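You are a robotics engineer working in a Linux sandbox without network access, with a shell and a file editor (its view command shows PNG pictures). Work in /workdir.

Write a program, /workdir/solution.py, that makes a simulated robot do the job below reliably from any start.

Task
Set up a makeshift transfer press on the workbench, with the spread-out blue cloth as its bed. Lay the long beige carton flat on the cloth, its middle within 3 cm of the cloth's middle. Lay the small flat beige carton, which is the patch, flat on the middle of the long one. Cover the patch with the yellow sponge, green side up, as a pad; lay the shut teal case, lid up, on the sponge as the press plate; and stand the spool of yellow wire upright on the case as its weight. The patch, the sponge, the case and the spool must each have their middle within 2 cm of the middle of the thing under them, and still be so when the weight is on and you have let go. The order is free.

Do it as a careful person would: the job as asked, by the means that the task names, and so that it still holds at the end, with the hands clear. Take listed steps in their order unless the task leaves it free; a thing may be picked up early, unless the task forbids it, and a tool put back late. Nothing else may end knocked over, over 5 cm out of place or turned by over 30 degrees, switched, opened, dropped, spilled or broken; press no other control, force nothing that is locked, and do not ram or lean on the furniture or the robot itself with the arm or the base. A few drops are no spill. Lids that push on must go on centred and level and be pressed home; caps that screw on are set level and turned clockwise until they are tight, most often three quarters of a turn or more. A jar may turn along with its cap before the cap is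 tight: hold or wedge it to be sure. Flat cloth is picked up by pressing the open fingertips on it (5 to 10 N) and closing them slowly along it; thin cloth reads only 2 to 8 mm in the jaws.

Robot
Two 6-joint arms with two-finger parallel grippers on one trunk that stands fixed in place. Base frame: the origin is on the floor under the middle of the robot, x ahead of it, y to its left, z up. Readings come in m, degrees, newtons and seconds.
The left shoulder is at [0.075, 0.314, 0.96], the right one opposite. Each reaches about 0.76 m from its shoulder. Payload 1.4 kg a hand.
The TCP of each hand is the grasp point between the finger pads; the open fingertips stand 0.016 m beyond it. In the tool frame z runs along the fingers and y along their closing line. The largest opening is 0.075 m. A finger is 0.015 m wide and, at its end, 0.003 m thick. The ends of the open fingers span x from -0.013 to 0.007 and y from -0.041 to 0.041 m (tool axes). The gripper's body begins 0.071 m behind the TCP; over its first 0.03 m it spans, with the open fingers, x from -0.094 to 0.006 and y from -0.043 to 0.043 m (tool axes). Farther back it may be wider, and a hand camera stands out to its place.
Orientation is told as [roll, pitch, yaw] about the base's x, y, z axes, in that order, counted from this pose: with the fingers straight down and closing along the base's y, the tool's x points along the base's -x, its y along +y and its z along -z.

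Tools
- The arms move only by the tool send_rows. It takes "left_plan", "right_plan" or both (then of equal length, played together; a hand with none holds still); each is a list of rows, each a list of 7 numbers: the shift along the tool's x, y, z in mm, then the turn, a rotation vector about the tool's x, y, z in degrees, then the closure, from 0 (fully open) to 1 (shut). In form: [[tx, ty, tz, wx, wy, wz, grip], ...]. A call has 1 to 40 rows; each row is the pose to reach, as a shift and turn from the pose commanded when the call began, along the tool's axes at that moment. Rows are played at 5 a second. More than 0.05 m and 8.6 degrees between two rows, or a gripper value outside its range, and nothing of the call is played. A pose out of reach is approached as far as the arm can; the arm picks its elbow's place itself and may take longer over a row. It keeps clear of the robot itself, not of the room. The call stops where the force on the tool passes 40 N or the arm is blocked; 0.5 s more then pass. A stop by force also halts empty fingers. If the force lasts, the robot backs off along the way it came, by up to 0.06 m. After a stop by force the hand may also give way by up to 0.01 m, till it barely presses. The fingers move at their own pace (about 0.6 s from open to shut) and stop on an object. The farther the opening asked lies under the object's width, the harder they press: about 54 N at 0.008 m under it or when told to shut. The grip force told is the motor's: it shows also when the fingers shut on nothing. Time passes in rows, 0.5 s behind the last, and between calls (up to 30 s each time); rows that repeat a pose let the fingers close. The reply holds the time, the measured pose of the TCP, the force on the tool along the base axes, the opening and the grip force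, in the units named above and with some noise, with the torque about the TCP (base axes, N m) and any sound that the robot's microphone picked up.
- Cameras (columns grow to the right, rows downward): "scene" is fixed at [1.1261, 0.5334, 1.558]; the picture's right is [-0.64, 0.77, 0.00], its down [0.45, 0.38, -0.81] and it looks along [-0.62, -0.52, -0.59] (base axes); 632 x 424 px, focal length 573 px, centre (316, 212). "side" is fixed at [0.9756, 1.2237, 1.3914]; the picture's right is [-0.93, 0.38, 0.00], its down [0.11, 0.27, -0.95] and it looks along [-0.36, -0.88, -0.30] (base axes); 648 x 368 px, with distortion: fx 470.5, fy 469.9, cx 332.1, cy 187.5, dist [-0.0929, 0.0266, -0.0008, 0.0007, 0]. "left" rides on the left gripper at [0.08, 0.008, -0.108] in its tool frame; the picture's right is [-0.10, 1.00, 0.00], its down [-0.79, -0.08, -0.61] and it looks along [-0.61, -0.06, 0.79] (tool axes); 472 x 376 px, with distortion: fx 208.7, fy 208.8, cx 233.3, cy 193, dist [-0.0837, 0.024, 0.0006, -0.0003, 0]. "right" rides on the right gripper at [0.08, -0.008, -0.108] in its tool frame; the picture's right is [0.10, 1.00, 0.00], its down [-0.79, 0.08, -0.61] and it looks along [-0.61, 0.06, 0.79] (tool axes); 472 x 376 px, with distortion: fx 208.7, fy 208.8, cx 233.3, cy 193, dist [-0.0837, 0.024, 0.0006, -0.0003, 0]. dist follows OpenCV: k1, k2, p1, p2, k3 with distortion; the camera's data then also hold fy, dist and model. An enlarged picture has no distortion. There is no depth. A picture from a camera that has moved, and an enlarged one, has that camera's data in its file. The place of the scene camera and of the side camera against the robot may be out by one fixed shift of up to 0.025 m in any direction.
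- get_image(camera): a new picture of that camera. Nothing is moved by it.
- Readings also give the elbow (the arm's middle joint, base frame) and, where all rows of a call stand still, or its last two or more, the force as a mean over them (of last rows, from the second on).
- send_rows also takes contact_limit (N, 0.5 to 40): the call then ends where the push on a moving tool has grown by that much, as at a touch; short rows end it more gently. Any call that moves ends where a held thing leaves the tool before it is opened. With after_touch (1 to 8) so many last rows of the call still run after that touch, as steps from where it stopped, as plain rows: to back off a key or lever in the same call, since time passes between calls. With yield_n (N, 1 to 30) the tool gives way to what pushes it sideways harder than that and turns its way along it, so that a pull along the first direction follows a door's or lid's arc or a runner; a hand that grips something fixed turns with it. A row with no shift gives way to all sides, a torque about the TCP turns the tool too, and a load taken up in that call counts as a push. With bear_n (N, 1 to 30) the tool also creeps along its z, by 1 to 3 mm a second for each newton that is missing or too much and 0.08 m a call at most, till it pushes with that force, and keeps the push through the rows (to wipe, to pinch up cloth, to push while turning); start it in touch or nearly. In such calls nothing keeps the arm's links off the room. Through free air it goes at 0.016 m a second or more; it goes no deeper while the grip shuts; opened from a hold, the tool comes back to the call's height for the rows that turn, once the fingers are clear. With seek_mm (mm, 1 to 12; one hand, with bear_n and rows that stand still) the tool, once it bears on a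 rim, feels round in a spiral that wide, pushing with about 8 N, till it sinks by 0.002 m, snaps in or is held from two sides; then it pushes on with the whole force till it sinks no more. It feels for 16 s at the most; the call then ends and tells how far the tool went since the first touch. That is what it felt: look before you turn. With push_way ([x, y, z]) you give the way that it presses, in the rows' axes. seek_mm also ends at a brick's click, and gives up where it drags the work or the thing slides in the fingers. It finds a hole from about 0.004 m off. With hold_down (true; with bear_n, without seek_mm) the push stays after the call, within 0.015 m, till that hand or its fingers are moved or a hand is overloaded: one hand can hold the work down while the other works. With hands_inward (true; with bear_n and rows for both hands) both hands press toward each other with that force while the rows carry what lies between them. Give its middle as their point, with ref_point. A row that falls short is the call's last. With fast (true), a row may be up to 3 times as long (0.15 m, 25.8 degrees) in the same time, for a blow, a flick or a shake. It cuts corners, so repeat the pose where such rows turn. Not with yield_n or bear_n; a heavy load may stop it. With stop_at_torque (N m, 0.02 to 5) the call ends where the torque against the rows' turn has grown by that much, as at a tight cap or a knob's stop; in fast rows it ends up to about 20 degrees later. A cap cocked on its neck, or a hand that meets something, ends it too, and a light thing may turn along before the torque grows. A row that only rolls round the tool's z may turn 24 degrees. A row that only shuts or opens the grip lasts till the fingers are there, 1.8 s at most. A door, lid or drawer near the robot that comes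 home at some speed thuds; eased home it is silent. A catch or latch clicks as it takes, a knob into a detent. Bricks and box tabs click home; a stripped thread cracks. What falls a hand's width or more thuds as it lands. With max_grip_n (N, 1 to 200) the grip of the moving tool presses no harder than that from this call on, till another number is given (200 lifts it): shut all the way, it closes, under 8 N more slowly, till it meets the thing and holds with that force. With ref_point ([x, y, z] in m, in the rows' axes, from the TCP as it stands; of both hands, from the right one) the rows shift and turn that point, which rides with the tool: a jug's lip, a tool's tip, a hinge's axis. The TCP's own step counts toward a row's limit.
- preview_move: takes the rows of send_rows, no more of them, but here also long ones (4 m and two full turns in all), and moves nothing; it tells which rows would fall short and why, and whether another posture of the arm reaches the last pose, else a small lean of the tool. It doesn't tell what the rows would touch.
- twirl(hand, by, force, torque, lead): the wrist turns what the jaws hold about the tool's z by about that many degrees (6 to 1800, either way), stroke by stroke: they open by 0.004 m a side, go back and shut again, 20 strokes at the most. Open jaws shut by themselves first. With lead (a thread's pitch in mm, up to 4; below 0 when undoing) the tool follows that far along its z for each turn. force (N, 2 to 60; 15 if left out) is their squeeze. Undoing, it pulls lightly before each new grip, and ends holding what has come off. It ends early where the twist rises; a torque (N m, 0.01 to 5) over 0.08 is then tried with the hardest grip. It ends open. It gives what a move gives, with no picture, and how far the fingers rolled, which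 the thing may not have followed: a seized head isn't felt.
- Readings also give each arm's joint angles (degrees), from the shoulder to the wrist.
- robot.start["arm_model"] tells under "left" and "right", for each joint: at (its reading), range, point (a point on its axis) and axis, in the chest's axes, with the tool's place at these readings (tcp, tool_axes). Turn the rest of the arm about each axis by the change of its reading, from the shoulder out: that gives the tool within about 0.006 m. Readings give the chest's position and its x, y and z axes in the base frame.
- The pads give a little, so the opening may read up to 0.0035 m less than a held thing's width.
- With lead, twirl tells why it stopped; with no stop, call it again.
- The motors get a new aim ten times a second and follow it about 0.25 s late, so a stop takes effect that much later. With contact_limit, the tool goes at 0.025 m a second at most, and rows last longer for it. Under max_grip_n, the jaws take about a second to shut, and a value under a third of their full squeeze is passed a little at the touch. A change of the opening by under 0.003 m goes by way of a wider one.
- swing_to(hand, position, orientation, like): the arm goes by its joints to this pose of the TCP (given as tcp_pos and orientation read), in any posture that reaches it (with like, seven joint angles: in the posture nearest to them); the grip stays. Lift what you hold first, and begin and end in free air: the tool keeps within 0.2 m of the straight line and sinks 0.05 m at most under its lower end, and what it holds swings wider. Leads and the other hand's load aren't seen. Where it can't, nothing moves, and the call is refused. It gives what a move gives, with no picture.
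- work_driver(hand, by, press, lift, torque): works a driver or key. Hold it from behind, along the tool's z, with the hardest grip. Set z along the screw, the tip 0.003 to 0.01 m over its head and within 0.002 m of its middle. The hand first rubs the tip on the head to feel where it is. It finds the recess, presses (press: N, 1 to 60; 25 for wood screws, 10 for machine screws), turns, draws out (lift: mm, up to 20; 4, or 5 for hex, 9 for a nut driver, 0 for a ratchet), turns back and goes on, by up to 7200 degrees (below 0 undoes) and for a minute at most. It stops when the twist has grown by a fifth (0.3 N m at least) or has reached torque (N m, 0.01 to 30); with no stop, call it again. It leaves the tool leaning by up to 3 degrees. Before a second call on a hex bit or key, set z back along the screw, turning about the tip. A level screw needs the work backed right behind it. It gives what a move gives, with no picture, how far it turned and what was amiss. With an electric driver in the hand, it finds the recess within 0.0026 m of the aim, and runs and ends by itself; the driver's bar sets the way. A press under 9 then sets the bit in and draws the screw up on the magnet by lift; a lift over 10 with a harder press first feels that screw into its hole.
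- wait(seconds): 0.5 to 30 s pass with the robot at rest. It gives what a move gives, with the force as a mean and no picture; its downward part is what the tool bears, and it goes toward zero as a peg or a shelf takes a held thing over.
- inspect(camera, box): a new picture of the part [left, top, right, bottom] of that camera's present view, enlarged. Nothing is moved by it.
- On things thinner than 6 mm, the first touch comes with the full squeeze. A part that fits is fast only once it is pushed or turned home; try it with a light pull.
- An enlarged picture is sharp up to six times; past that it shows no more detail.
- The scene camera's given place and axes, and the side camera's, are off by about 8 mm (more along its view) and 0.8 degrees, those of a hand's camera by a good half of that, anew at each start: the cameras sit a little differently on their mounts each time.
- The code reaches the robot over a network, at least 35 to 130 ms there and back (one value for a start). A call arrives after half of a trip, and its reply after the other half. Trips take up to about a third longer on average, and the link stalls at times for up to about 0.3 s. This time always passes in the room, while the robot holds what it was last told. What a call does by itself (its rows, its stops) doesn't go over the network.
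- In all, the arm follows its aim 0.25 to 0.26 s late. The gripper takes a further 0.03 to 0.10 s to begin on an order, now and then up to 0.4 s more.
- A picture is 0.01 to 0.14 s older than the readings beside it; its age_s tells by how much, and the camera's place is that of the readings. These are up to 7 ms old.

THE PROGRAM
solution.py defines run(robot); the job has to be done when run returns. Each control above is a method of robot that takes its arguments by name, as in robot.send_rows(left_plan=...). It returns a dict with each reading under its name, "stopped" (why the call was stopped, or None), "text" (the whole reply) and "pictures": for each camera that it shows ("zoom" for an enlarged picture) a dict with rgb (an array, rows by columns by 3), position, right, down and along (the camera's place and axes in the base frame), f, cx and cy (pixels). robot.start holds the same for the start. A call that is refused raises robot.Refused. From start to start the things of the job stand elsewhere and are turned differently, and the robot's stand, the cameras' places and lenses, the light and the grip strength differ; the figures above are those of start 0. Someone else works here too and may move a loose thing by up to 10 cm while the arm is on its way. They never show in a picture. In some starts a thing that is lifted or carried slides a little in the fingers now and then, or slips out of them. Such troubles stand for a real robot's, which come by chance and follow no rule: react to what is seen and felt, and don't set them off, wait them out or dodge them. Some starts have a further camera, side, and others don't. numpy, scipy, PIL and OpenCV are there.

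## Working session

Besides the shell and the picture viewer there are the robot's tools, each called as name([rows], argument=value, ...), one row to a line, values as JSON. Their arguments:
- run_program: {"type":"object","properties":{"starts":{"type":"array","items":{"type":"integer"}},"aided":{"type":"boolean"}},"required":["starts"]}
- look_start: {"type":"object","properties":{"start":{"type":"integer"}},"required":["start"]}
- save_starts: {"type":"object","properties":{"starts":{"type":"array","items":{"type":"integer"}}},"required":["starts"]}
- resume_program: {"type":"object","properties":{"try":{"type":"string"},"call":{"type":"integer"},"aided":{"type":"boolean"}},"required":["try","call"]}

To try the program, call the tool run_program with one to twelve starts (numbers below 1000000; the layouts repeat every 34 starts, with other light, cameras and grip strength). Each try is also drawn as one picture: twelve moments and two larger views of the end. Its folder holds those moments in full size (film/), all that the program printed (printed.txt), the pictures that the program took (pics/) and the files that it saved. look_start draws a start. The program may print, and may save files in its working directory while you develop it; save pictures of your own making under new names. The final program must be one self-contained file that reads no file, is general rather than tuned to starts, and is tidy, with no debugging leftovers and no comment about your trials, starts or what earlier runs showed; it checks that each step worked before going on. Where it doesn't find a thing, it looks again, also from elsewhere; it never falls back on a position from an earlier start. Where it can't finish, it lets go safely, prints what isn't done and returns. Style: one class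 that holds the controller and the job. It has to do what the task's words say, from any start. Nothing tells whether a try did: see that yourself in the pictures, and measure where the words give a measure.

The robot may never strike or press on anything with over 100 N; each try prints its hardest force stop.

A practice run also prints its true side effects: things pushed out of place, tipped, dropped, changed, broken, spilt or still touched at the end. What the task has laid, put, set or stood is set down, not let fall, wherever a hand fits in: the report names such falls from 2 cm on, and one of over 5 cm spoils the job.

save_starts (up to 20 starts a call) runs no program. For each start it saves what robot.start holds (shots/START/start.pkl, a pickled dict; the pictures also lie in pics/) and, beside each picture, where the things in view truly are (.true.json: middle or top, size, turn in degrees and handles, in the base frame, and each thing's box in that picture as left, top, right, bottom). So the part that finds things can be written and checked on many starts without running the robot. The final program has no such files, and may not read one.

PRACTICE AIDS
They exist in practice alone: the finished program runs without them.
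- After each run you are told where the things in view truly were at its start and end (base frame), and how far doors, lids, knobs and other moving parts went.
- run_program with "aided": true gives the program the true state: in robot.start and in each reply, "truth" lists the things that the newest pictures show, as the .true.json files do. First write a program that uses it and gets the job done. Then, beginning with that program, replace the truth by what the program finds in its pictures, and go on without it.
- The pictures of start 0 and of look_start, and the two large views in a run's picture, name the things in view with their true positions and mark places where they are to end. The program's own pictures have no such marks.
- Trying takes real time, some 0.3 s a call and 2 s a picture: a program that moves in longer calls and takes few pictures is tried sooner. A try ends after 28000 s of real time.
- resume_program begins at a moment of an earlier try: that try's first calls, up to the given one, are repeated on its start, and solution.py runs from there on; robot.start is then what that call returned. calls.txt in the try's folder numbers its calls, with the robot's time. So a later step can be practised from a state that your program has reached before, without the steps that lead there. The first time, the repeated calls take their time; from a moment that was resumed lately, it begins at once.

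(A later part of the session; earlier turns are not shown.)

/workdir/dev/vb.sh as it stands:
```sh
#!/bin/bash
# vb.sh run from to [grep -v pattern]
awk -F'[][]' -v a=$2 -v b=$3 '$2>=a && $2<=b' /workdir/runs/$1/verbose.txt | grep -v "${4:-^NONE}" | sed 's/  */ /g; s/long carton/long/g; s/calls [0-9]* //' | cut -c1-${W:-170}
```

```bash
cd /workdir/dev; n=$(grep "== move \['spool" ../runs/059_start2025/verbose.txt | head -1 | sed 's/\].*//; s/\[//'); W=165 ./vb.sh 059_start2025 $n 240 ' long \[\| patch \[\| sponge \[\| case \[\|move\|pick RAISED\|put RAISED\|(0.0, 10)\|survey\|(0.0,)\|STOP row\|travel right \[ 310' | head -70; grep calib ../runs/059_start2025/verbose.txt | cut -c1-50
```

```text
[137] spool [ 596.8 -311.4 900. ] y39 t0.0 TRUE [ 601. -306. 920.] y210 t0
[137] long [475.9 -69.7 906. ] y-44 t0.0 TRUE [482. -67. 913.] y136 t0
[137] == pick ['spool'] clock 209.3 real 292
[138] travel right [ 567.4 -310.6 1008.9] y179 t38.0 miss [3.2 1.5 3.6] slack 59 F [3.6, 0.9, 2.2] gap 0.0747
[140] look right True err [ -6.7 -4. -11. ] [-1.2 3.7 0.8] {'spool': 0.99}
[140] spool [ 596.8 -311.4 900. ] y32 t0.0 TRUE [ 601. -306. 920.] y210 t0
[141] glide right [ 579.4 -311.9 970. ] y-178 t38.0 miss [-1.8 -0. -2.2] slack 73 F [-1.2, 0.4, 2.5] gap 0.0747
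[143] look right True err [ -6.2 -3.4 -10.5] [-1.3 3.7 0.9] {'spool': 0.99}
[143] spool [ 596.8 -311.4 900. ] y30 t0.0 TRUE [ 601. -306. 920.] y210 t0
[144] glide right [ 592. -311.4 928.9] y-180 t38.0 miss [-1.3 0.2 0.9] slack 82 F [-0.1, -0.9, 0.6] gap 0.0747
[145] grip right (1.0, 35) 0.055 33.9
[146] glide right [ 589.7 -311.6 960.8] y-180 t37.7 miss [-2.1 0.3 -1.5] slack 68 F [-2.5, 0.0, -3.1] gap 0.055
[146] == put ['right', True] clock 224.7 real 303
[147] !! send_rows stopped in row 16 (right hand): the held thing left the tool; the commanded pose is now the measured one ['clock: 228.3', "right joints allow a tu
[147] STOP before: read [ 593.8 -307.9 969.8] [-0.5 31.9 72.5 35.3 -0.8 -1.5] aim [ 597.3 -307.3 979.7] [-0.3 31.2 72.3 34.5 -1. -1.4] err [ -6.2 -3.4 -10.5] [-1.3 3
[147] STOP after [ 536.9 -165.1 1049.9] [15.0, 21.7, 0.0, 70.4, 45.2, 85.8, -7.2] [-7.9, -3.0, -4.3] stopped in row 16 (right hand)
[148] travel RAISED Setback('the spool slipped out of the fingers')
[150] glide right [ 531.3 -168.9 1099.5] y-156 t39.2 miss [ 0.3 -0.1 0.8] slack 20 F [-6.1, -1.5, -4.3] gap 0.0751
[153] long [475.9 -69.7 906. ] y-43 t0.0 TRUE [482. -67. 913.] y136 t0
[153] spool [ 552. -201.5 906. ] y47 t0.0 TRUE [ 557. -198. 925.] y209 t0
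[153] == pick ['spool'] clock 236.6 real 317
[154] travel right [ 522.8 -205.1 1016.4] y-173 t38.0 miss [ 2.2 0.5 -0.3] slack 83 F [-4.1, -2.3, -2.7] gap 0.0751
[156] look right True err [ -5.7 -8.4 -10. ] [-1.1 3.7 0.7] {'spool': 0.97}
[156] spool [ 552. -201.5 906. ] y52 t0.0 TRUE [ 557. -198. 925.] y209 t0
[157] glide right [ 535.5 -205.1 976. ] y-168 t38.0 miss [-2. -1.2 -0.3] slack 98 F [-0.6, 1.3, 1.6] gap 0.0751
[159] look right True err [-6.8 -6. -9.8] [-1.3 3.7 0.8] {'spool': 0.98}
[159] spool [ 552. -201.5 906. ] y49 t0.0 TRUE [ 557. -198. 925.] y209 t0
[160] glide right [ 547.3 -202.3 936.4] y-171 t38.0 miss [-0.5 0.7 -0.5] slack 108 F [-0.5, 0.3, 2.5] gap 0.0751
[161] grip right (1.0, 35) 0.0546 33.9
[162] glide right [ 547. -201.4 969.3] y-171 t38.2 miss [-2.6 -1.8 -7.6] slack 92 F [-5.6, -1.2, -4.8] gap 0.0546
[162] == put ['right', True] clock 252.1 real 332
[163] !! send_rows stopped in row 11 (right hand): the held thing left the tool; the commanded pose is now the measured one ['clock: 254.8', "right joints allow a tu
[163] STOP before: read [ 551.2 -197.2 971.5] [12.8 24.3 83.4 32.1 -3.5 2.2] aim [ 554.1 -195.6 986.5] [13. 23.2 82.7 31.9 -3.8 2.3] err [-6.8 -6. -9.8] [-1.3 3.7 0.
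[163] STOP after [ 522.8 -142.5 1056.5] [18.2, 20.1, 0.0, 71.4, 45.5, 86.7, -6.1] [-1.4, -1.0, 0.0] stopped in row 11 (right hand)
[164] travel RAISED Setback('the spool slipped out of the fingers')
[166] glide right [ 516.2 -148.6 1106.9] y-155 t39.4 miss [-0.5 0.1 0.2] slack 21 F [-6.1, -2.8, -4.3] gap 0.0743
[169] long [475.9 -69.7 906. ] y-43 t0.0 TRUE [482. -67. 913.] y136 t0
[169] spool [ 550.4 -177.5 906. ] y39 t0.0 TRUE [ 555. -174. 925.] y206 t0
[169] == pick ['spool'] clock 263.0 real 343
[170] travel right [ 525.8 -172.5 1016.8] y169 t32.0 miss [-1.1 0.4 -0.4] slack 36 F [-7.1, -3.8, -2.9] gap 0.0743
[172] look right True err [-6.3 -9.5 -7.1] [ 0.4 3. -0.3] {'spool': 1.0}
[172] spool [ 550.4 -177.5 906. ] y25 t0.0 TRUE [ 555. -174. 925.] y206 t0
[173] glide right [ 536.6 -173.8 976. ] y165 t32.0 miss [-0.5 0.1 -3.5] slack 50 F [1.2, 0.7, 2.7] gap 0.0743
[175] look right True err [-7.1 -7. -7.4] [ 0.7 2.8 -0.5] {'spool': 1.0}
[175] spool [ 550.4 -177.5 906. ] y24 t0.0 TRUE [ 555. -174. 925.] y206 t0
[177] glide right [ 546.6 -176.4 936.8] y164 t32.0 miss [ 0.4 -0.5 -0.8] slack 62 F [-0.5, 0.5, 1.2] gap 0.0743
[178] grip right (1.0, 35) 0.0537 33.8
[179] glide right [ 546.8 -177.4 969.7] y164 t31.9 miss [-1.9 -1.5 -1.7] slack 45 F [0.2, 0.9, -0.5] gap 0.0537
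[179] == put ['right', True] clock 279.2 real 357
[180] !! send_rows stopped in row 11 (right hand): the held thing left the tool; the commanded pose is now the measured one ['clock: 281.9', "right joints allow a tu
[180] STOP before: read [ 552. -171.9 975.4] [ 18.1 35.3 62.3 53. -18.2 29.9] aim [ 554.6 -172.1 976.1] [ 18. 35.7 61.6 53. -18.2 29.6] err [-7.1 -7. -7.4] [ 0.7 2.8
[180] STOP after [ 529.3 -138.4 1046.5] [19.1, 30.5, 0.0, 54.6, 59.5, 90.9, 2.3] [8.2, 2.0, 4.8] stopped in row 11 (right hand)
[181] travel RAISED Setback('the spool slipped out of the fingers')
[183] glide right [ 497.7 -153.6 1100.3] y-163 t32.7 miss [-0. -0.6 -1.4] slack 9 F [-3.9, -2.4, -4.0] gap 0.0746
[186] long [475.7 -69.5 906. ] y-44 t0.0 TRUE [482. -67. 913.] y136 t0
[186] spool [ 544.8 -180.6 906. ] y38 t0.0 TRUE [ 550. -177. 925.] y224 t0
[186] == pick ['spool'] clock 290.2 real 368
[187] travel right [ 520.3 -175.2 1016.8] y168 t32.0 miss [ 0.3 -1.2 -0. ] slack 42 F [-5.4, -2.4, -1.9] gap 0.0746
[189] look right True err [-6.7 -8.8 -6.9] [ 0.7 3. -0.5] {'spool': 0.98}
[189] spool [ 544.8 -180.6 906. ] y35 t0.0 TRUE [ 550. -177. 925.] y224 t0
[190] glide right [ 531. -177. 976.] y165 t32.0 miss [0.2 0.8 1.2] slack 57 F [4.3, 2.1, 3.3] gap 0.0746
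[193] look right True err [-6.4 -8.6 -7.3] [ 0.7 2.8 -0.5] {'spool': 0.99}
[193] spool [ 544.8 -180.6 906. ] y32 t0.0 TRUE [ 550. -177. 925.] y224 t0
[194] glide right [ 541.1 -179.4 936.8] y162 t32.0 miss [-0. -0.1 -0.7] slack 66 F [-2.5, -1.4, 0.7] gap 0.0746
[195] grip right (1.0, 35) 0.055 34.7
[196] glide right [ 541.9 -180.5 970.3] y162 t32.0 miss [-2.7 -1.1 -1.3] slack 48 F [-6.1, -1.4, -3.4] gap 0.055
[196] == put ['right', True] clock 306.9 real 384
[197] !! send_rows stopped in row 12 (right hand): the held thing left the tool; the commanded pose is now the measured one ['clock: 309.6', "right joints allow a tu
[197] STOP before: read [ 545.6 -173. 976.3] [ 18.5 34.3 63.7 53.5 -19.5 31.8] aim [ 549.1 -173.7 977.2] [ 18.4 34.5 63.3 53. -19.7 31.9] err [-6.4 -8.6 -7.3] [ 0.7 
[197] STOP after [ 526.8 -136.3 1048.2] [19.2, 29.8, 0.0, 55.5, 59.1, 90.2, 1.7] [10.1, 3.0, 5.2] stopped in row 12 (right hand)
[16] calib left [-1.8  1.3 11.4] {'scene': array([
[83] calib right [-5.6  2.8  6.3] {'scene': array(
```

```bash
cd /workdir; ls; ls dev; ls -d */ | head -50; cat dev/build.sh
```

```text
__pycache__
dev
pics
runs
shots
solution.py
start0
a.txt
a2.txt
b.txt
b2.txt
base.py
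build.sh
col.py
col2.py
e1.py
e2.py
e3.py
e4.py
e5.py
e6.py
ed.py
final_048.py
fr.py
held
hooks.py
j6.py
jumps.py
kp.py
lay.py
m0.png
m10.png
m20.png
m30.png
main.py
mk.sh
mkheld.py
mkpick.py
mont.py
occ.py
offs.py
p1.py
p2.py
p3.py
p4.py
p5.py
p6.py
p7.py
picks
pnp1.py
redo.py
show.py
sl.py
src
src_old1
src_old2
src_old3
src_old4
src_old5
src_old6
src_old7
src_old8
stopdbg.py
summ.py
t1.py
t10.py
t11.py
t12.py
t13.py
t14.py
t15.py
t16.py
t17.py
t18.py
t19.py
t2.py
t20.py
t21.py
t22.py
t23.py
t24.py
t25.py
t26.py
t27.py
t28.py
t3.py
t30.py
t31.py
t4.py
t5.py
t6.py
t7.py
t8.py
t9.py
tc.py
th.py
th2.py
th3.py
tint.py
tm.py
top.py
tp.py
tq.py
ts.py
ts2.py
tv.py
tw.py
v.png
v2.png
vb.sh
vis0.py
x1.py
x10.py
x11.py
x2.py
x3.py
x4.py
x5.py
x6.py
x7.py
x8.py
x9.py
__pycache__/
dev/
pics/
runs/
shots/
start0/
#!/bin/bash
cd /workdir/dev; cat src/[a-g]_*.py > main.py
if [ "$1" = final ]; then cp main.py ../solution.py; else cat main.py hooks.py $1 > ../solution.py; fi
python -m py_compile ../solution.py
```

```bash
cd /workdir/dev/src; cat g_job.py
```

```text
    # ------------------------------------------------------------------ handling things

    def goal_of(self, name):
        """Where the middle of a layer's underside belongs.  All that the patch bears goes over its middle."""
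        below = [layer for layer in self.pile if LAYERS.index(layer) < LAYERS.index(name)]
        if not below:
            return np.r_[self.middle, CLOTH_TOP]
        return np.r_[self.places[below[:2][-1]][:2, 3], self.places[below[-1]][2, 3] + SIZE[below[-1]][2]]

    def free_spot(self, hand):
        """A place on the cloth, clear of the pile and of other things, where the hand can set its load down."""
        name, held = self.held[hand]
        radius = np.hypot(*SIZE[name][:2]) / 2
        spots = np.r_[self.middle, CLOTH_TOP] + lattice(0.18, 0.18, 0, step=0.02)
        spots = spots[self.depth(self.cloth, spots) > 0.6 * radius + 0.008]
        gaps = [self.distance(frame(spots), np.array([[0, 0, 0, radius]]), *entry) for entry in self.places.items()]
        off_middle = np.linalg.norm(spots[:, :2] - self.middle, axis=1)
        gap = np.min([np.full(len(spots), 0.05) if name == LONG else off_middle - 0.06 - radius, *gaps], 0)
        costs = 4 * ramp(gap, 0.05, 0) + 500 * np.maximum(-gap, 0) + 5 * off_middle
        costs += [min(self.settings(hand, name, held[None], spot, self.places)[1][0], 30) for spot in spots]
        return spots[costs.argmin()]

    def approach(self, name, goal, plan):
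        """Bring the hand over a thing, looking twice on the way down.  Gives the plan as it then stands."""
        hand = plan.hand
        if hand not in self.mount_errors:
            self.calibrate(hand)
        self.set_grip(hand, float(plan.sliding), 10)
        doubt = 0.028 if hand in self.anchored else 0.056
        self.travel(hand, self.off_wall(hand, self.stand_off(hand, plan.pose, 0.08), 0.8 * doubt))
        for doubt in (doubt, 0.012):
            error = self.errors[hand]
            seen = self.look(hand, list(self.pile) if name in self.pile else [name], doubt)
            if seen and not self.misses[name] and np.linalg.norm((self.errors[hand][0] - error[0])[:2]) > 0.015:
                seen = self.still_there(name)  # either the hand is that far off, or the thing has been moved
            if not seen:
                self.errors[hand] = error
                self.misses[name] += 1
                self.anchored.discard(hand)
                if name not in self.pile:
                    del self.places[name]
                raise Setback(f"the {name} is not where it was")
            plan = self.plan(name, goal, [hand], plan.sliding, plan.pose)
            if plan is None or plan.blockers:
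                raise Setback(f"the {name} lies otherwise than thought")
            if doubt > 0.012:
                above = self.places[name][2, 3] + SIZE[name][2] + 0.03 - plan.pose[2, 3]
                self.glide(hand, self.stand_off(hand, plan.pose, above), 0.004)
        self.misses[name] = 0
        return plan

    def pick(self, name, goal, plan):
        """Take a thing and lift it."""
        hand, pose = plan.hand, self.approach(name, goal, plan).pose
        extent = abs(pose[:3, 1] @ self.places[name][:3, :3]) @ SIZE[name]
        self.set_grip(hand, max(0.0, round(1 - (extent + 0.025) / OPENING, 1)))  # no wider than it takes
        self.glide(hand, pose, 0.0025, step=0.006)
        lying = np.linalg.inv(self.tool(hand)) @ self.places[name]
        held = self.clamped(name, lying)
        self.set_grip(hand, 1.0, GRASPS[name][4])
        width, askew = np.linalg.norm(held[1, :2] * SIZE[name][:2]), np.linalg.norm(held[1, :2] - lying[1, :2])
        if not -0.006 - 0.016 * (name == SPONGE) < self.gap(hand) - width < 0.005 + 0.015 * askew:
            self.fumbles.append(pose)
            raise Setback(f"the fingers did not get a good hold of the {name}")
        self.held[hand] = name, held
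        del self.places[name]
        if name in self.pile:
            self.pile.remove(name)
        self.rise(hand, 0.035)

    def slide(self, name, plan):
        """Press the shut fingers lightly on a thing and draw it along; harder, if it has not followed before."""
        start = self.places[name][:3, 3]
        stuck = sum(np.linalg.norm(start - earlier) < 0.012 for earlier in self.strokes)
        if stuck > 3:
            raise Impasse(f"the {name} cannot be brought within reach")
        plan = self.approach(name, None, plan)
        self.glide(plan.hand, self.within_reach(plan.hand, nudge(plan.pose, 0.003 * UP), 0.002), 0.0025, step=0.006)
        rows = np.arange(29)
        shares, presses = np.interp(rows, (4, 24), (0, 1)), np.interp(rows, (0, 4, 24, 28), (0, 1, 1, 0))
        self.strokes.append(start)
        self.follow(plan.hand, nudge(plan.pose, shares[:, None] * plan.stroke), SLIDING_PRESS * 1.4 ** stuck * presses)
        self.places[name] = nudge(self.places[name], plan.stroke)
        self.rise(plan.hand, 0.05)
        self.park(plan.hand)
        self.set_grip(plan.hand, 0.0)

    def put(self, hand, stacking):
        """Set the held thing down, on the pile or else aside on the cloth, and look at how it lies."""
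        name = self.held[hand][0]
        under = list(self.pile) if stacking else []
        spot = None if stacking else self.free_spot(hand)

        def over(height):
            goal = self.goal_of(name) if stacking else spot
            poses, cost = self.settings(hand, name, self.held[hand][1][None], goal, self.places)
            if stacking and np.isinf(cost[0]):
                raise Setback(f"the {name} cannot be set on the pile as it is held")
            return self.within_reach(hand, nudge(poses[0], height * UP), 0.002)

        pose = over(0.035)
        if under:
            beside = pose[:3, 1] * np.sign(pose[:3, 1] @ (self.tool(hand) - pose)[:3, 3])
            back = 0.75 * (pose[2, 3] - BENCH) * ramp(-pose[2, 2], 0.8, 0.5)  # to have all of the pile in sight
            pose = nudge(pose, 0.075 * beside - back * pose[:3, 2] * [1, 1, 0])
        self.travel(hand, self.within_reach(hand, pose))
        if not self.look(hand, under, 0.028 if hand in self.anchored else 0.056) and under:
            self.anchored.discard(hand)
            raise Setback("the pile is not as it was")
        if under:
            self.travel(hand, over(0.03))
        for _ in range(3):
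            self.glide(hand, over(0.014), 0.004, step=0.008)
            self.look(hand, under, 0.012)
            if np.linalg.norm((over(0.014) - self.tool(hand))[:3, 3]) < 0.009:
                break
        self.glide(hand, over(0.008), 0.002, step=0.004)
        # Pressed on the patch, the squeezed sponge would shoot it away.
        self.glide(hand, over(0.004 if name == SPONGE else -0.002), step=0.004)
        place = self.tool(hand) @ self.held.pop(hand)[1]
        self.places[name] = frame([*place[:2, 3], (self.goal_of(name) if stacking else spot)[2]],
                                  turn("z", heading(place[:3, 0])))
        if stacking:
            self.pile.append(name)
            self.placings[name] += 1
        self.set_grip(hand, 0.0)
        self.glide(hand, self.stand_off(hand, self.tool(hand), 0.06))
        self.look(hand, under + [name], 0.009)

    def move(self, name, stacking, waiting=()):
        """Put a thing on the pile, or aside; or first do what has to be done for that."""
        goal = self.goal_of(name) if stacking else None
        plan = self.plan(name, goal) or self.plan(name, None, sliding=True)
        if plan is None:
            raise Impasse(f"the {name} is out of reach")
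        blockers = [other for other in plan.blockers if other not in waiting]
        if blockers:
            self.move(blockers[0], False, (*waiting, name))
        elif plan.sliding:
            self.slide(name, plan)
        else:
            self.pick(name, goal, plan)
            self.put(plan.hand, stacking)

    # ------------------------------------------------------------------ the job

    def sound_layers(self):
        """How many layers of the pile, from below, lie flat, centred and in their order.  The top one is held
        to a closer measure, which keeps the pile in balance, as long as trying again may help."""
        middle = self.middle
        for count, name in enumerate(self.pile):
            place, allowed = self.places[name], 0.027 if name == LONG else 0.017
            if name == self.pile[-1] and self.placings[name] < 3:
                middle, allowed = self.goal_of(name)[:2], 0.018 if name == LONG else 0.008
            if name != LAYERS[count] or np.linalg.norm(place[:2, 3] - middle) > allowed or place[2, 2] < 0.99:
                return count
            middle = place[:2, 3]
        return len(self.pile)

    def advance(self):
        """Look at how things stand and do the next step.  Tells whether the press is complete."""
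        for hand in HANDS:
            self.park(hand)
        self.survey()
        if self.cloth is None or len(self.places) < len(LAYERS):
            self.look_around()
        if self.cloth is None:
            raise Impasse("the cloth was not found")
        sound = self.sound_layers()
        if sound == len(LAYERS):
            return True
        name = LAYERS[sound]
        if self.pile[sound:] not in ([], [name]):
            self.move(self.pile[-1], False)
            return False
        if name not in self.places:
            raise Impasse(f"the {name} was not found")
        bed = np.array([[0, 0, 0, 0.09 if name == LONG else 0]])
        on_bed = [other for other, place in self.places.items() if other != name and other not in self.pile
                  and self.distance(frame(self.goal_of(LONG)), bed, other, place) < 0]
        self.move(on_bed[0] if on_bed else name, stacking=not on_bed)
        return False

    def free_hand(self, hand):
        """Set aside what the hand still holds, or open it and lift it off the work."""
        if hand not in self.aims:
            self.wake(hand)
        if hand in self.held:
            self.rise(hand, 0.02)
            self.put(hand, False)
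        elif self.grips[hand] or self.clearance(hand, self.tool(hand)) < 0.02:
            self.set_grip(hand, 0.0)
            self.rise(hand, 0.06)

    def wake(self, hand):
        """Draw the hand clear of the trunk, then lift and tilt it so that its camera sees the bench."""
        self.take_aim(hand)
        start = self.tool(hand)
        radius = np.linalg.norm(start[:2, 3] - ARM_BASE[hand][:2])
        if radius < 0.23:
            start = nudge(start, (radius - 0.27) * self.inward(hand, start))
            self.glide(hand, start)
        lifted = frame([*start[:2, 3], max(start[2, 3], 1.02)], turn("y", -30) @ FINGERS_DOWN)
        self.glide(hand, self.off_wall(hand, lifted, 0.06), step=0.025)

    def let_go(self, hand):
        """Lower a load that could not be set aside onto whatever is under it, and open the hand."""
        if hand in self.held:
            self.glide(hand, nudge(self.tool(hand), -self.clearance(hand, self.tool(hand)) * UP), step=0.006)
            del self.held[hand]
            self.free_hand(hand)

    def build(self):
        """Go on step by step until the press stands."""
        setbacks = Counter()
        self.find_wall(self.wholes["scene"])
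        self.find_cloth(self.wholes["scene"])
        for _ in range(40):
            try:
                for hand in HANDS:
                    self.free_hand(hand)
                if self.advance():
                    return
            except (Setback, self.robot.Refused) as setback:
                print(f"Looking again: {setback}")
                setbacks[str(setback)] += 1
                if setbacks[str(setback)] > 5:
                    raise Impasse(f"time and again {setback}") from setback
        raise Impasse("it took too many steps")

    def work(self):
        try:
            self.build()
            print("The press is set up.")
        except Impasse as impasse:
            for step, hand in product((self.free_hand, self.let_go, self.park), HANDS):
                with suppress(Setback, self.robot.Refused):
                    step(hand)
            print(f"Not done, since {impasse}. Not in place: {', '.join(LAYERS[self.sound_layers():])}.")


def run(robot):
    TransferPress(robot).work()
```

```bash
cd /workdir/dev/src; cat e_move.py; cat ../vb.sh; cat ../hooks.py; ls /workdir/runs/059_start2025
```

```text
    # ------------------------------------------------------------------ moving

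    def read_pose(self, hand):
        axes = Rotation.from_euler("xyz", self.readings[hand + "_orientation"], degrees=True).as_matrix()
        return frame(self.readings[hand + "_tcp_pos"], axes @ FINGERS_DOWN)

    def tool(self, hand):
        return self.as_true(hand, self.read_pose(hand))

    def gap(self, hand):
        return self.readings[hand + "_finger_gap"]

    def take_aim(self, hand):
        """Command the pose that the tool is read at, so that the commanded pose is known again."""
        pose = self.aims[hand] = self.read_pose(hand)
        self.drags[hand] = np.zeros(6)
        angles = Rotation.from_matrix(pose[:3, :3] @ FINGERS_DOWN).as_euler("xyz", degrees=True)
        try:
            self.readings = self.robot.swing_to(hand=hand, position=pose[:3, 3].tolist(), orientation=angles.tolist(),
                                                like=list(self.readings[hand + "_joint angles"]))
        except self.robot.Refused:
            pass

    def send(self, hand, poses, **options):
        """Play commanded poses, in as many rows as their distances take.  A call that is stopped is a setback."""
        path = []
        for start, goal in zip([self.aims[hand], *poses], poses):
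            shift = goal[:3, 3] - start[:3, 3]
            twist = Rotation.from_matrix(goal[:3, :3] @ start[:3, :3].T).as_rotvec()
            count = 1 + int(max(np.linalg.norm(shift) / 0.04, np.degrees(np.linalg.norm(twist)) / 8))
            path += [nudge(start, shift * k / count, twist * k / count) for k in range(1, count + 1)]
        for first in range(0, len(path), 40):
            steps = np.linalg.inv(self.aims[hand]) @ path[first:first + 40]
            rows = np.c_[1000 * steps[:, :3, 3], Rotation.from_matrix(steps[:, :3, :3]).as_rotvec(degrees=True),
                         np.full(len(steps), self.grips[hand])]
            self.readings = self.robot.send_rows(**{hand + "_plan": rows.tolist()}, **options)
            self.aims[hand] = self.aims[hand] @ steps[-1]
            stop = self.readings["stopped"] or "short" * ("out of reach" in self.readings["text"])
            if stop:
                self.take_aim(hand)
            if hand in self.held and ("left the tool" in stop or self.gap(hand) < 0.008):
                raise Setback(f"the {self.held.pop(hand)[0]} slipped out of the fingers")
            if stop:
                raise Setback(f"the {hand} arm was stopped")

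    def follow(self, hand, poses, presses=0.0):
        """Lead the tool through true poses.  Each joint is commanded ahead by what friction and load hold
        it back, and by what it takes to press down with so many newtons at each pose."""
        have = self.joints_for(hand, self.read_pose(hand))[0]
        limit = 2.5 * JOINT_PLAY + 1.2
        lead = np.clip(self.joints_for(hand, self.aims[hand])[0] - have, -limit, limit)
        wants, commands = self.joints_for(hand, self.as_read(hand, poses))[0], []
        for want, press in zip(wants, np.broadcast_to(presses, len(poses))):
            change = (np.sign(want - have) - self.drags[hand]) * (1 - np.exp(-abs(want - have) / 0.25))
            self.drags[hand] += change
            lead, have = lead + JOINT_PLAY * change, want
            joints = want + lead
            if press:
                heights = np.array([self.pose_for(hand, want + step)[2, 3] for step in np.eye(6)])
                levers = (heights - self.pose_for(hand, want)[2, 3]) / np.radians(1)
                joints -= np.degrees(press * levers / JOINT_STIFFNESS)
            joints += max(FOREARM_BEND + LEAST_BEND - joints[2], 0) * np.array([0, -0.5, 1, -0.5, 0, 0])
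            commands.append(self.pose_for(hand, np.clip(joints, -JOINT_RANGE, JOINT_RANGE)))
        self.send(hand, np.array(commands))

    @staticmethod
    def between(hand, start, goal, step):
        """Poses from start to goal, eased in and out, along an arc about the arm's base."""
        offsets = [pose[:3, 3] - ARM_BASE[hand] for pose in (start, goal)]
        sweep = wrap(heading(offsets[1]) - heading(offsets[0]))
        swung_back = turn("z", -sweep)
        twist = Rotation.from_matrix(start[:3, :3].T @ swung_back @ goal[:3, :3]).as_rotvec()
        rows = max(np.linalg.norm(offsets[1] - offsets[0]) / step, (np.degrees(np.linalg.norm(twist)) + abs(sweep)) / 6)
        share = 0.5 - 0.5 * np.cos(np.linspace(0, np.pi, int(1.6 * rows) + 2)[1:, None])
        straight = frame(offsets[0] + share * (swung_back @ offsets[1] - offsets[0]),
                         start[:3, :3] @ Rotation.from_rotvec(share * twist).as_matrix())
        return frame(ARM_BASE[hand], turn("z", share[:, 0] * sweep)) @ straight

    def glide(self, hand, goal, tolerance=None, step=0.012):
        """Move straight to a true pose; with a tolerance, correct until the readings are that near to it."""
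        self.follow(hand, self.between(hand, self.tool(hand), goal, step))
        for _ in range(3 if tolerance else 0):
            if np.linalg.norm(self.tool(hand)[:3, 3] - goal[:3, 3]) < tolerance:
                break
            self.follow(hand, self.between(hand, self.tool(hand), goal, 0.003))

    def settle(self, hand):
        """Wait until the arm has stopped swaying."""
        for _ in range(4):
            before = self.tool(hand)[:3, 3]
            self.readings = self.robot.wait(seconds=0.7)
            if np.linalg.norm(self.tool(hand)[:3, 3] - before) < 0.0008:
                break

    def bulk(self, hand):
        """Balls that fill the hand and its load, in the tool's frame."""
        if hand not in self.held:
            return np.vstack([HAND_BALLS, SHUT_FINGERS if self.grips[hand] == 1 else OPEN_FINGERS])
        name, held = self.held[hand]
        spots = carry(held, np.vstack([part.spots[::5] for part in PARTS[name]]))
        return np.vstack([HAND_BALLS, OPEN_FINGERS, np.c_[spots, np.zeros(len(spots))]])

    def clearance(self, hand, poses):
        """Least distance of the hand and its load from the bench and from the things on it."""
        balls = self.bulk(hand)
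        gaps = [self.distance(poses, balls, name, place) for name, place in self.places.items()]
        return np.min([np.min(carry(poses, balls[:, :3])[..., 2] - balls[:, 3], -1) - CLOTH_TOP, *gaps], 0)

    def off_wall(self, hand, poses, margin):
        """The poses, moved away from the wall where the hand comes nearer to it than the margin."""
        gap = self.wall_gap(hand, poses, self.bulk(hand))
        return nudge(poses, np.minimum(gap - margin, 0)[..., None] * self.wall[:3])

    def travel(self, hand, goal):
        """Go to a true pose in free air, on the lowest path that stays clear of everything."""
        ends = np.array([self.tool(hand), goal])
        step = 0.018 if hand in self.held else 0.028

        def margin(path, at_ends, most):
            away = np.linalg.norm((path[:, None] - ends)[..., :2, 3], axis=2)
            return np.minimum(np.min(at_ends + 0.4 * away, 1), most)

        path = self.between(hand, *ends, step)
        for level in np.arange(ends[:, 2, 3].min() + 0.01, 1.15, 0.01):
            if np.all(self.clearance(hand, path) >= margin(path, self.clearance(hand, ends) - 0.004, 0.032)):
                break
            corners = ends.copy()
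            corners[:, 2, 3] = np.maximum(ends[:, 2, 3], level)
            stations = [ends[0], *(self.within_reach(hand, corner) for corner in corners), goal]
            path = np.vstack([self.between(hand, a, b, step) for a, b in zip(stations, stations[1:])])
        self.follow(hand, self.off_wall(hand, path, margin(path, self.wall_gap(hand, ends, self.bulk(hand)), 0.03)))

    def within_reach(self, hand, pose, slack=STEADY_SLACK):
        """The pose, drawn in toward the arm's base as far as it takes to reach it with some slack."""
        options = nudge(pose, np.arange(0, 0.2, 0.002)[:, None] * self.inward(hand, pose))
        stretch = self.joints_for(hand, self.as_read(hand, options))[1]
        return options[np.argmax(stretch < FULL_STRETCH - slack)]

    def stand_off(self, hand, pose, height):
        """A pose above the given one, and a little back along the fingers."""
        return self.within_reach(hand, nudge(pose, height * (UP - 0.5 * pose[:3, 2] * [1, 1, 0])))

    @staticmethod
    def radial_pose(hand, azimuth, radius, height, tilt):
        axes = turn("z", azimuth)
        position = ARM_BASE[hand] * [1, 1, 0] + axes @ [radius, 0, height]
        return frame(position, axes @ turn("y", -tilt) @ FINGERS_DOWN)

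    def free_height(self):
        """A height at which the empty hand is clear of everything on the bench."""
        return max([1.0, *(place[2, 3] + SIZE[name][2] + 0.05 for name, place in self.places.items())])

    def hiding(self, hand, pose):
        """How much of the cloth and its surroundings the arm hides from the scene camera, in this pose."""
        joints = np.vstack([self.bones(hand, self.joints_for(hand, pose)[0]), pose[:3, 3]])
        eye, shifts = self.wholes["scene"].pose[:3, 3], lattice(0.2, 0.2, 0, step=0.1)
        rays = unit(np.r_[self.middle, CLOTH_TOP] + shifts - eye)
        gaps = np.linalg.norm(np.cross(np.linspace(joints[:-1], joints[1:], 7).reshape(-1, 1, 3) - eye, rays), axis=2)
        return ramp(gaps.min(0), 0.11, 0.06) @ np.exp(-15 * np.linalg.norm(shifts, axis=1))

    def park(self, hand):
        """Draw the arm in, out of the other's way and out of the scene camera's view of the bench."""
        outward = 30 * np.sign(ARM_BASE[hand][1])
        rests = [self.off_wall(hand, self.radial_pose(hand, 0.8 * self.homes[hand] + veer, *form), 0.03)
                 for veer, form in product((0, outward), ((0.25, 1.08, 28), (0.29, 1.04, 50)))]
        rest = rests[np.argmin([self.hiding(hand, pose) + 0.06 * k + (self.clearance(hand, pose) < 0.05)
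                                for k, pose in enumerate(rests)])]
        if np.linalg.norm(self.tool(hand)[:3, 3] - rest[:3, 3]) > 0.04:
            self.travel(hand, rest)

    def rise(self, hand, height):
        """Move straight up, as far as the arm's reach allows."""
        self.glide(hand, self.within_reach(hand, nudge(self.tool(hand), height * UP)), 0.012)

    def set_grip(self, hand, closure, force=200):
        if closure != self.grips[hand]:
            self.grips[hand] = closure
            self.send(hand, np.repeat(self.aims[hand][None], 3, 0), max_grip_n=force)

#!/bin/bash
# vb.sh run from to [grep -v pattern]
awk -F'[][]' -v a=$2 -v b=$3 '$2>=a && $2<=b' /workdir/runs/$1/verbose.txt | grep -v "${4:-^NONE}" | sed 's/  */ /g; s/long carton/long/g; s/calls [0-9]* //' | cut -c1-${W:-170}


# ======================= dev hooks =======================
import pickle, copy, time, traceback
np.set_printoptions(precision=1, suppress=True, linewidth=220)
_V = open("verbose.txt", "w"); _LOG = []; _N = [0]; _T0 = time.time()
def _v(*a): print(f"[{_N[0]}]", *a, file=_V, flush=True)
_TN = {LONG: 'test leads carton', PATCH: 'bits carton', SPONGE: 'sponge', CASE: 'teal bit case', SPOOL: 'small yellow wire spool'}
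class _Spy:
    def __init__(s, robot): s._r = robot; s.start = robot.start; s.Refused = robot.Refused; s.truth = {}; s.pic = None
    def __getattr__(s, n):
        def call(**k):
            _N[0] += 1
            r = getattr(s._r, n)(**k)
            if r.get('pictures'):
                s.pic = r['pictures']
                for t in r.get('truth') or []: s.truth[t['name']] = t
            if r.get('stopped') or 'short' in r.get('text', '') or 'sound' in r.get('text', ''):
                _v('   !!', n, r.get('stopped'), [l for l in r['text'].split('\n') if not l.startswith(('left_', 'right_', 'chest'))])
            return r
        return call
def _state(p): return copy.deepcopy({k: v for k, v in p.__dict__.items() if k not in ('robot', 'wholes', 'readings')} | {'readings': {k: v for k, v in p.readings.items() if k not in ('pictures', 'truth', 'arm_model')}})
def _ps(T): return f"{T[:3,3]*1000} y{heading(T[:3,0]):.0f} t{np.degrees(np.arccos(np.clip(abs(T[2,2]),0,1))):.1f}"
def _tr(p, n):
    t = p.robot.truth.get(_TN[n]); return '' if t is None else f"TRUE {np.array(t['centre'])*1000} y{t.get('yaw',0)+90:.0f} t{t.get('tilt')}"
def _wrap(name, after, before=None):
    f = getattr(TransferPress, name, None)
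    if f is None: return
    def g(p, *a, **k):
        b = before(p, *a, **k) if before else None
        try: r = f(p, *a, **k)
        except Exception as e: _v(name, 'RAISED', repr(e)); raise
        if after: after(p, r, b, *a, **k)
        return r
    setattr(TransferPress, name, g)
def _err(p, h): return f"err {p.errors[h][0]*1000} {Rotation.from_matrix(p.errors[h][1]).as_rotvec(degrees=True)}"
_F = {}
def _fit(p, r, b, *a, **k): _F.update({n: round(float(x), 2) for n, x in r[1].items()})
_wrap('fit', _fit)
def _look(p, r, b, h, names, *a, **k):
    _LOG.append(('look', _N[0], b, (h, names, *a), p.robot.pic, copy.deepcopy(p.robot.truth), _state(p)))
    _v('look', h, r, _err(p, h), {n: _F.get(n) for n in names}); _F2 = dict(_F); _F.clear()
    for n in names:
        if n in p.places: _v('      ', n, _ps(p.places[n]), _tr(p, n))
    if h in p.held: n, T = p.held[h]; _v('       held', n, _F2.get(n), T[:3, 3] * 1000, _ps(p.tool(h) @ T), _tr(p, n))
_wrap('look', _look, lambda p, *a, **k: _state(p))
def _survey(p, r, b, *a, **k):
    _LOG.append(('survey', _N[0], b, a, p.robot.pic, copy.deepcopy(p.robot.truth), _state(p)))
    _v('survey', None if p.middle is None else p.middle * 1000, p.robot.truth.get('microfibre cloth', {}).get('centre'), p.pile)
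    for n in p.places: _v('      ', n, _ps(p.places[n]), _tr(p, n))
_wrap('survey', _survey, lambda p, *a, **k: _state(p))
def _mv(tag): return lambda p, r, b, h, goal, *a, **k: _v(tag, h, _ps(goal), 'miss', (p.tool(h) - goal)[:3, 3] * 1000, f'calls {_N[0]-b} slack {p.slack(h, goal)*1000:.0f} F', p.readings[h + '_contact_force'], 'gap', p.gap(h))
_wrap('glide', _mv('glide'), lambda *a, **k: _N[0]); _wrap('travel', _mv('travel'), lambda *a, **k: _N[0])
_wrap('set_grip', lambda p, r, b, h, *a, **k: _v('grip', h, a, p.gap(h), p.readings[h + '_grip_force']))
_wrap('calibrate', lambda p, r, b, h: (_v('calib', h, p.mount_errors.get(h, np.full(3, np.nan)) * 1000, p.casts), _LOG.append(('calib', _N[0], None, (h,), p.robot.pic, None, _state(p)))))
for _n in ('pick', 'put', 'slide', 'look_around', 'move'):
    _wrap(_n, None, lambda p, *a, _n=_n, **k: _v('==', _n, [x for x in a if isinstance(x, (str, bool))], 'clock', p.readings['clock'], f'real {time.time()-_T0:.0f}'))
def run(robot):
    try: TransferPress(_Spy(robot)).work()
    except Exception: traceback.print_exc(file=_V); print(traceback.format_exc()[-400:])
    finally: pickle.dump((robot.start, _LOG), open('log.pkl', 'wb')); _v(f'real {time.time()-_T0:.0f}')
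_wrap('still_there', lambda p, r, b, n: _v('still_there', n, r, _F.get(n)))
calls.txt
film
film.png
log.pkl
pics
printed.txt
solution.py
verbose.txt
```

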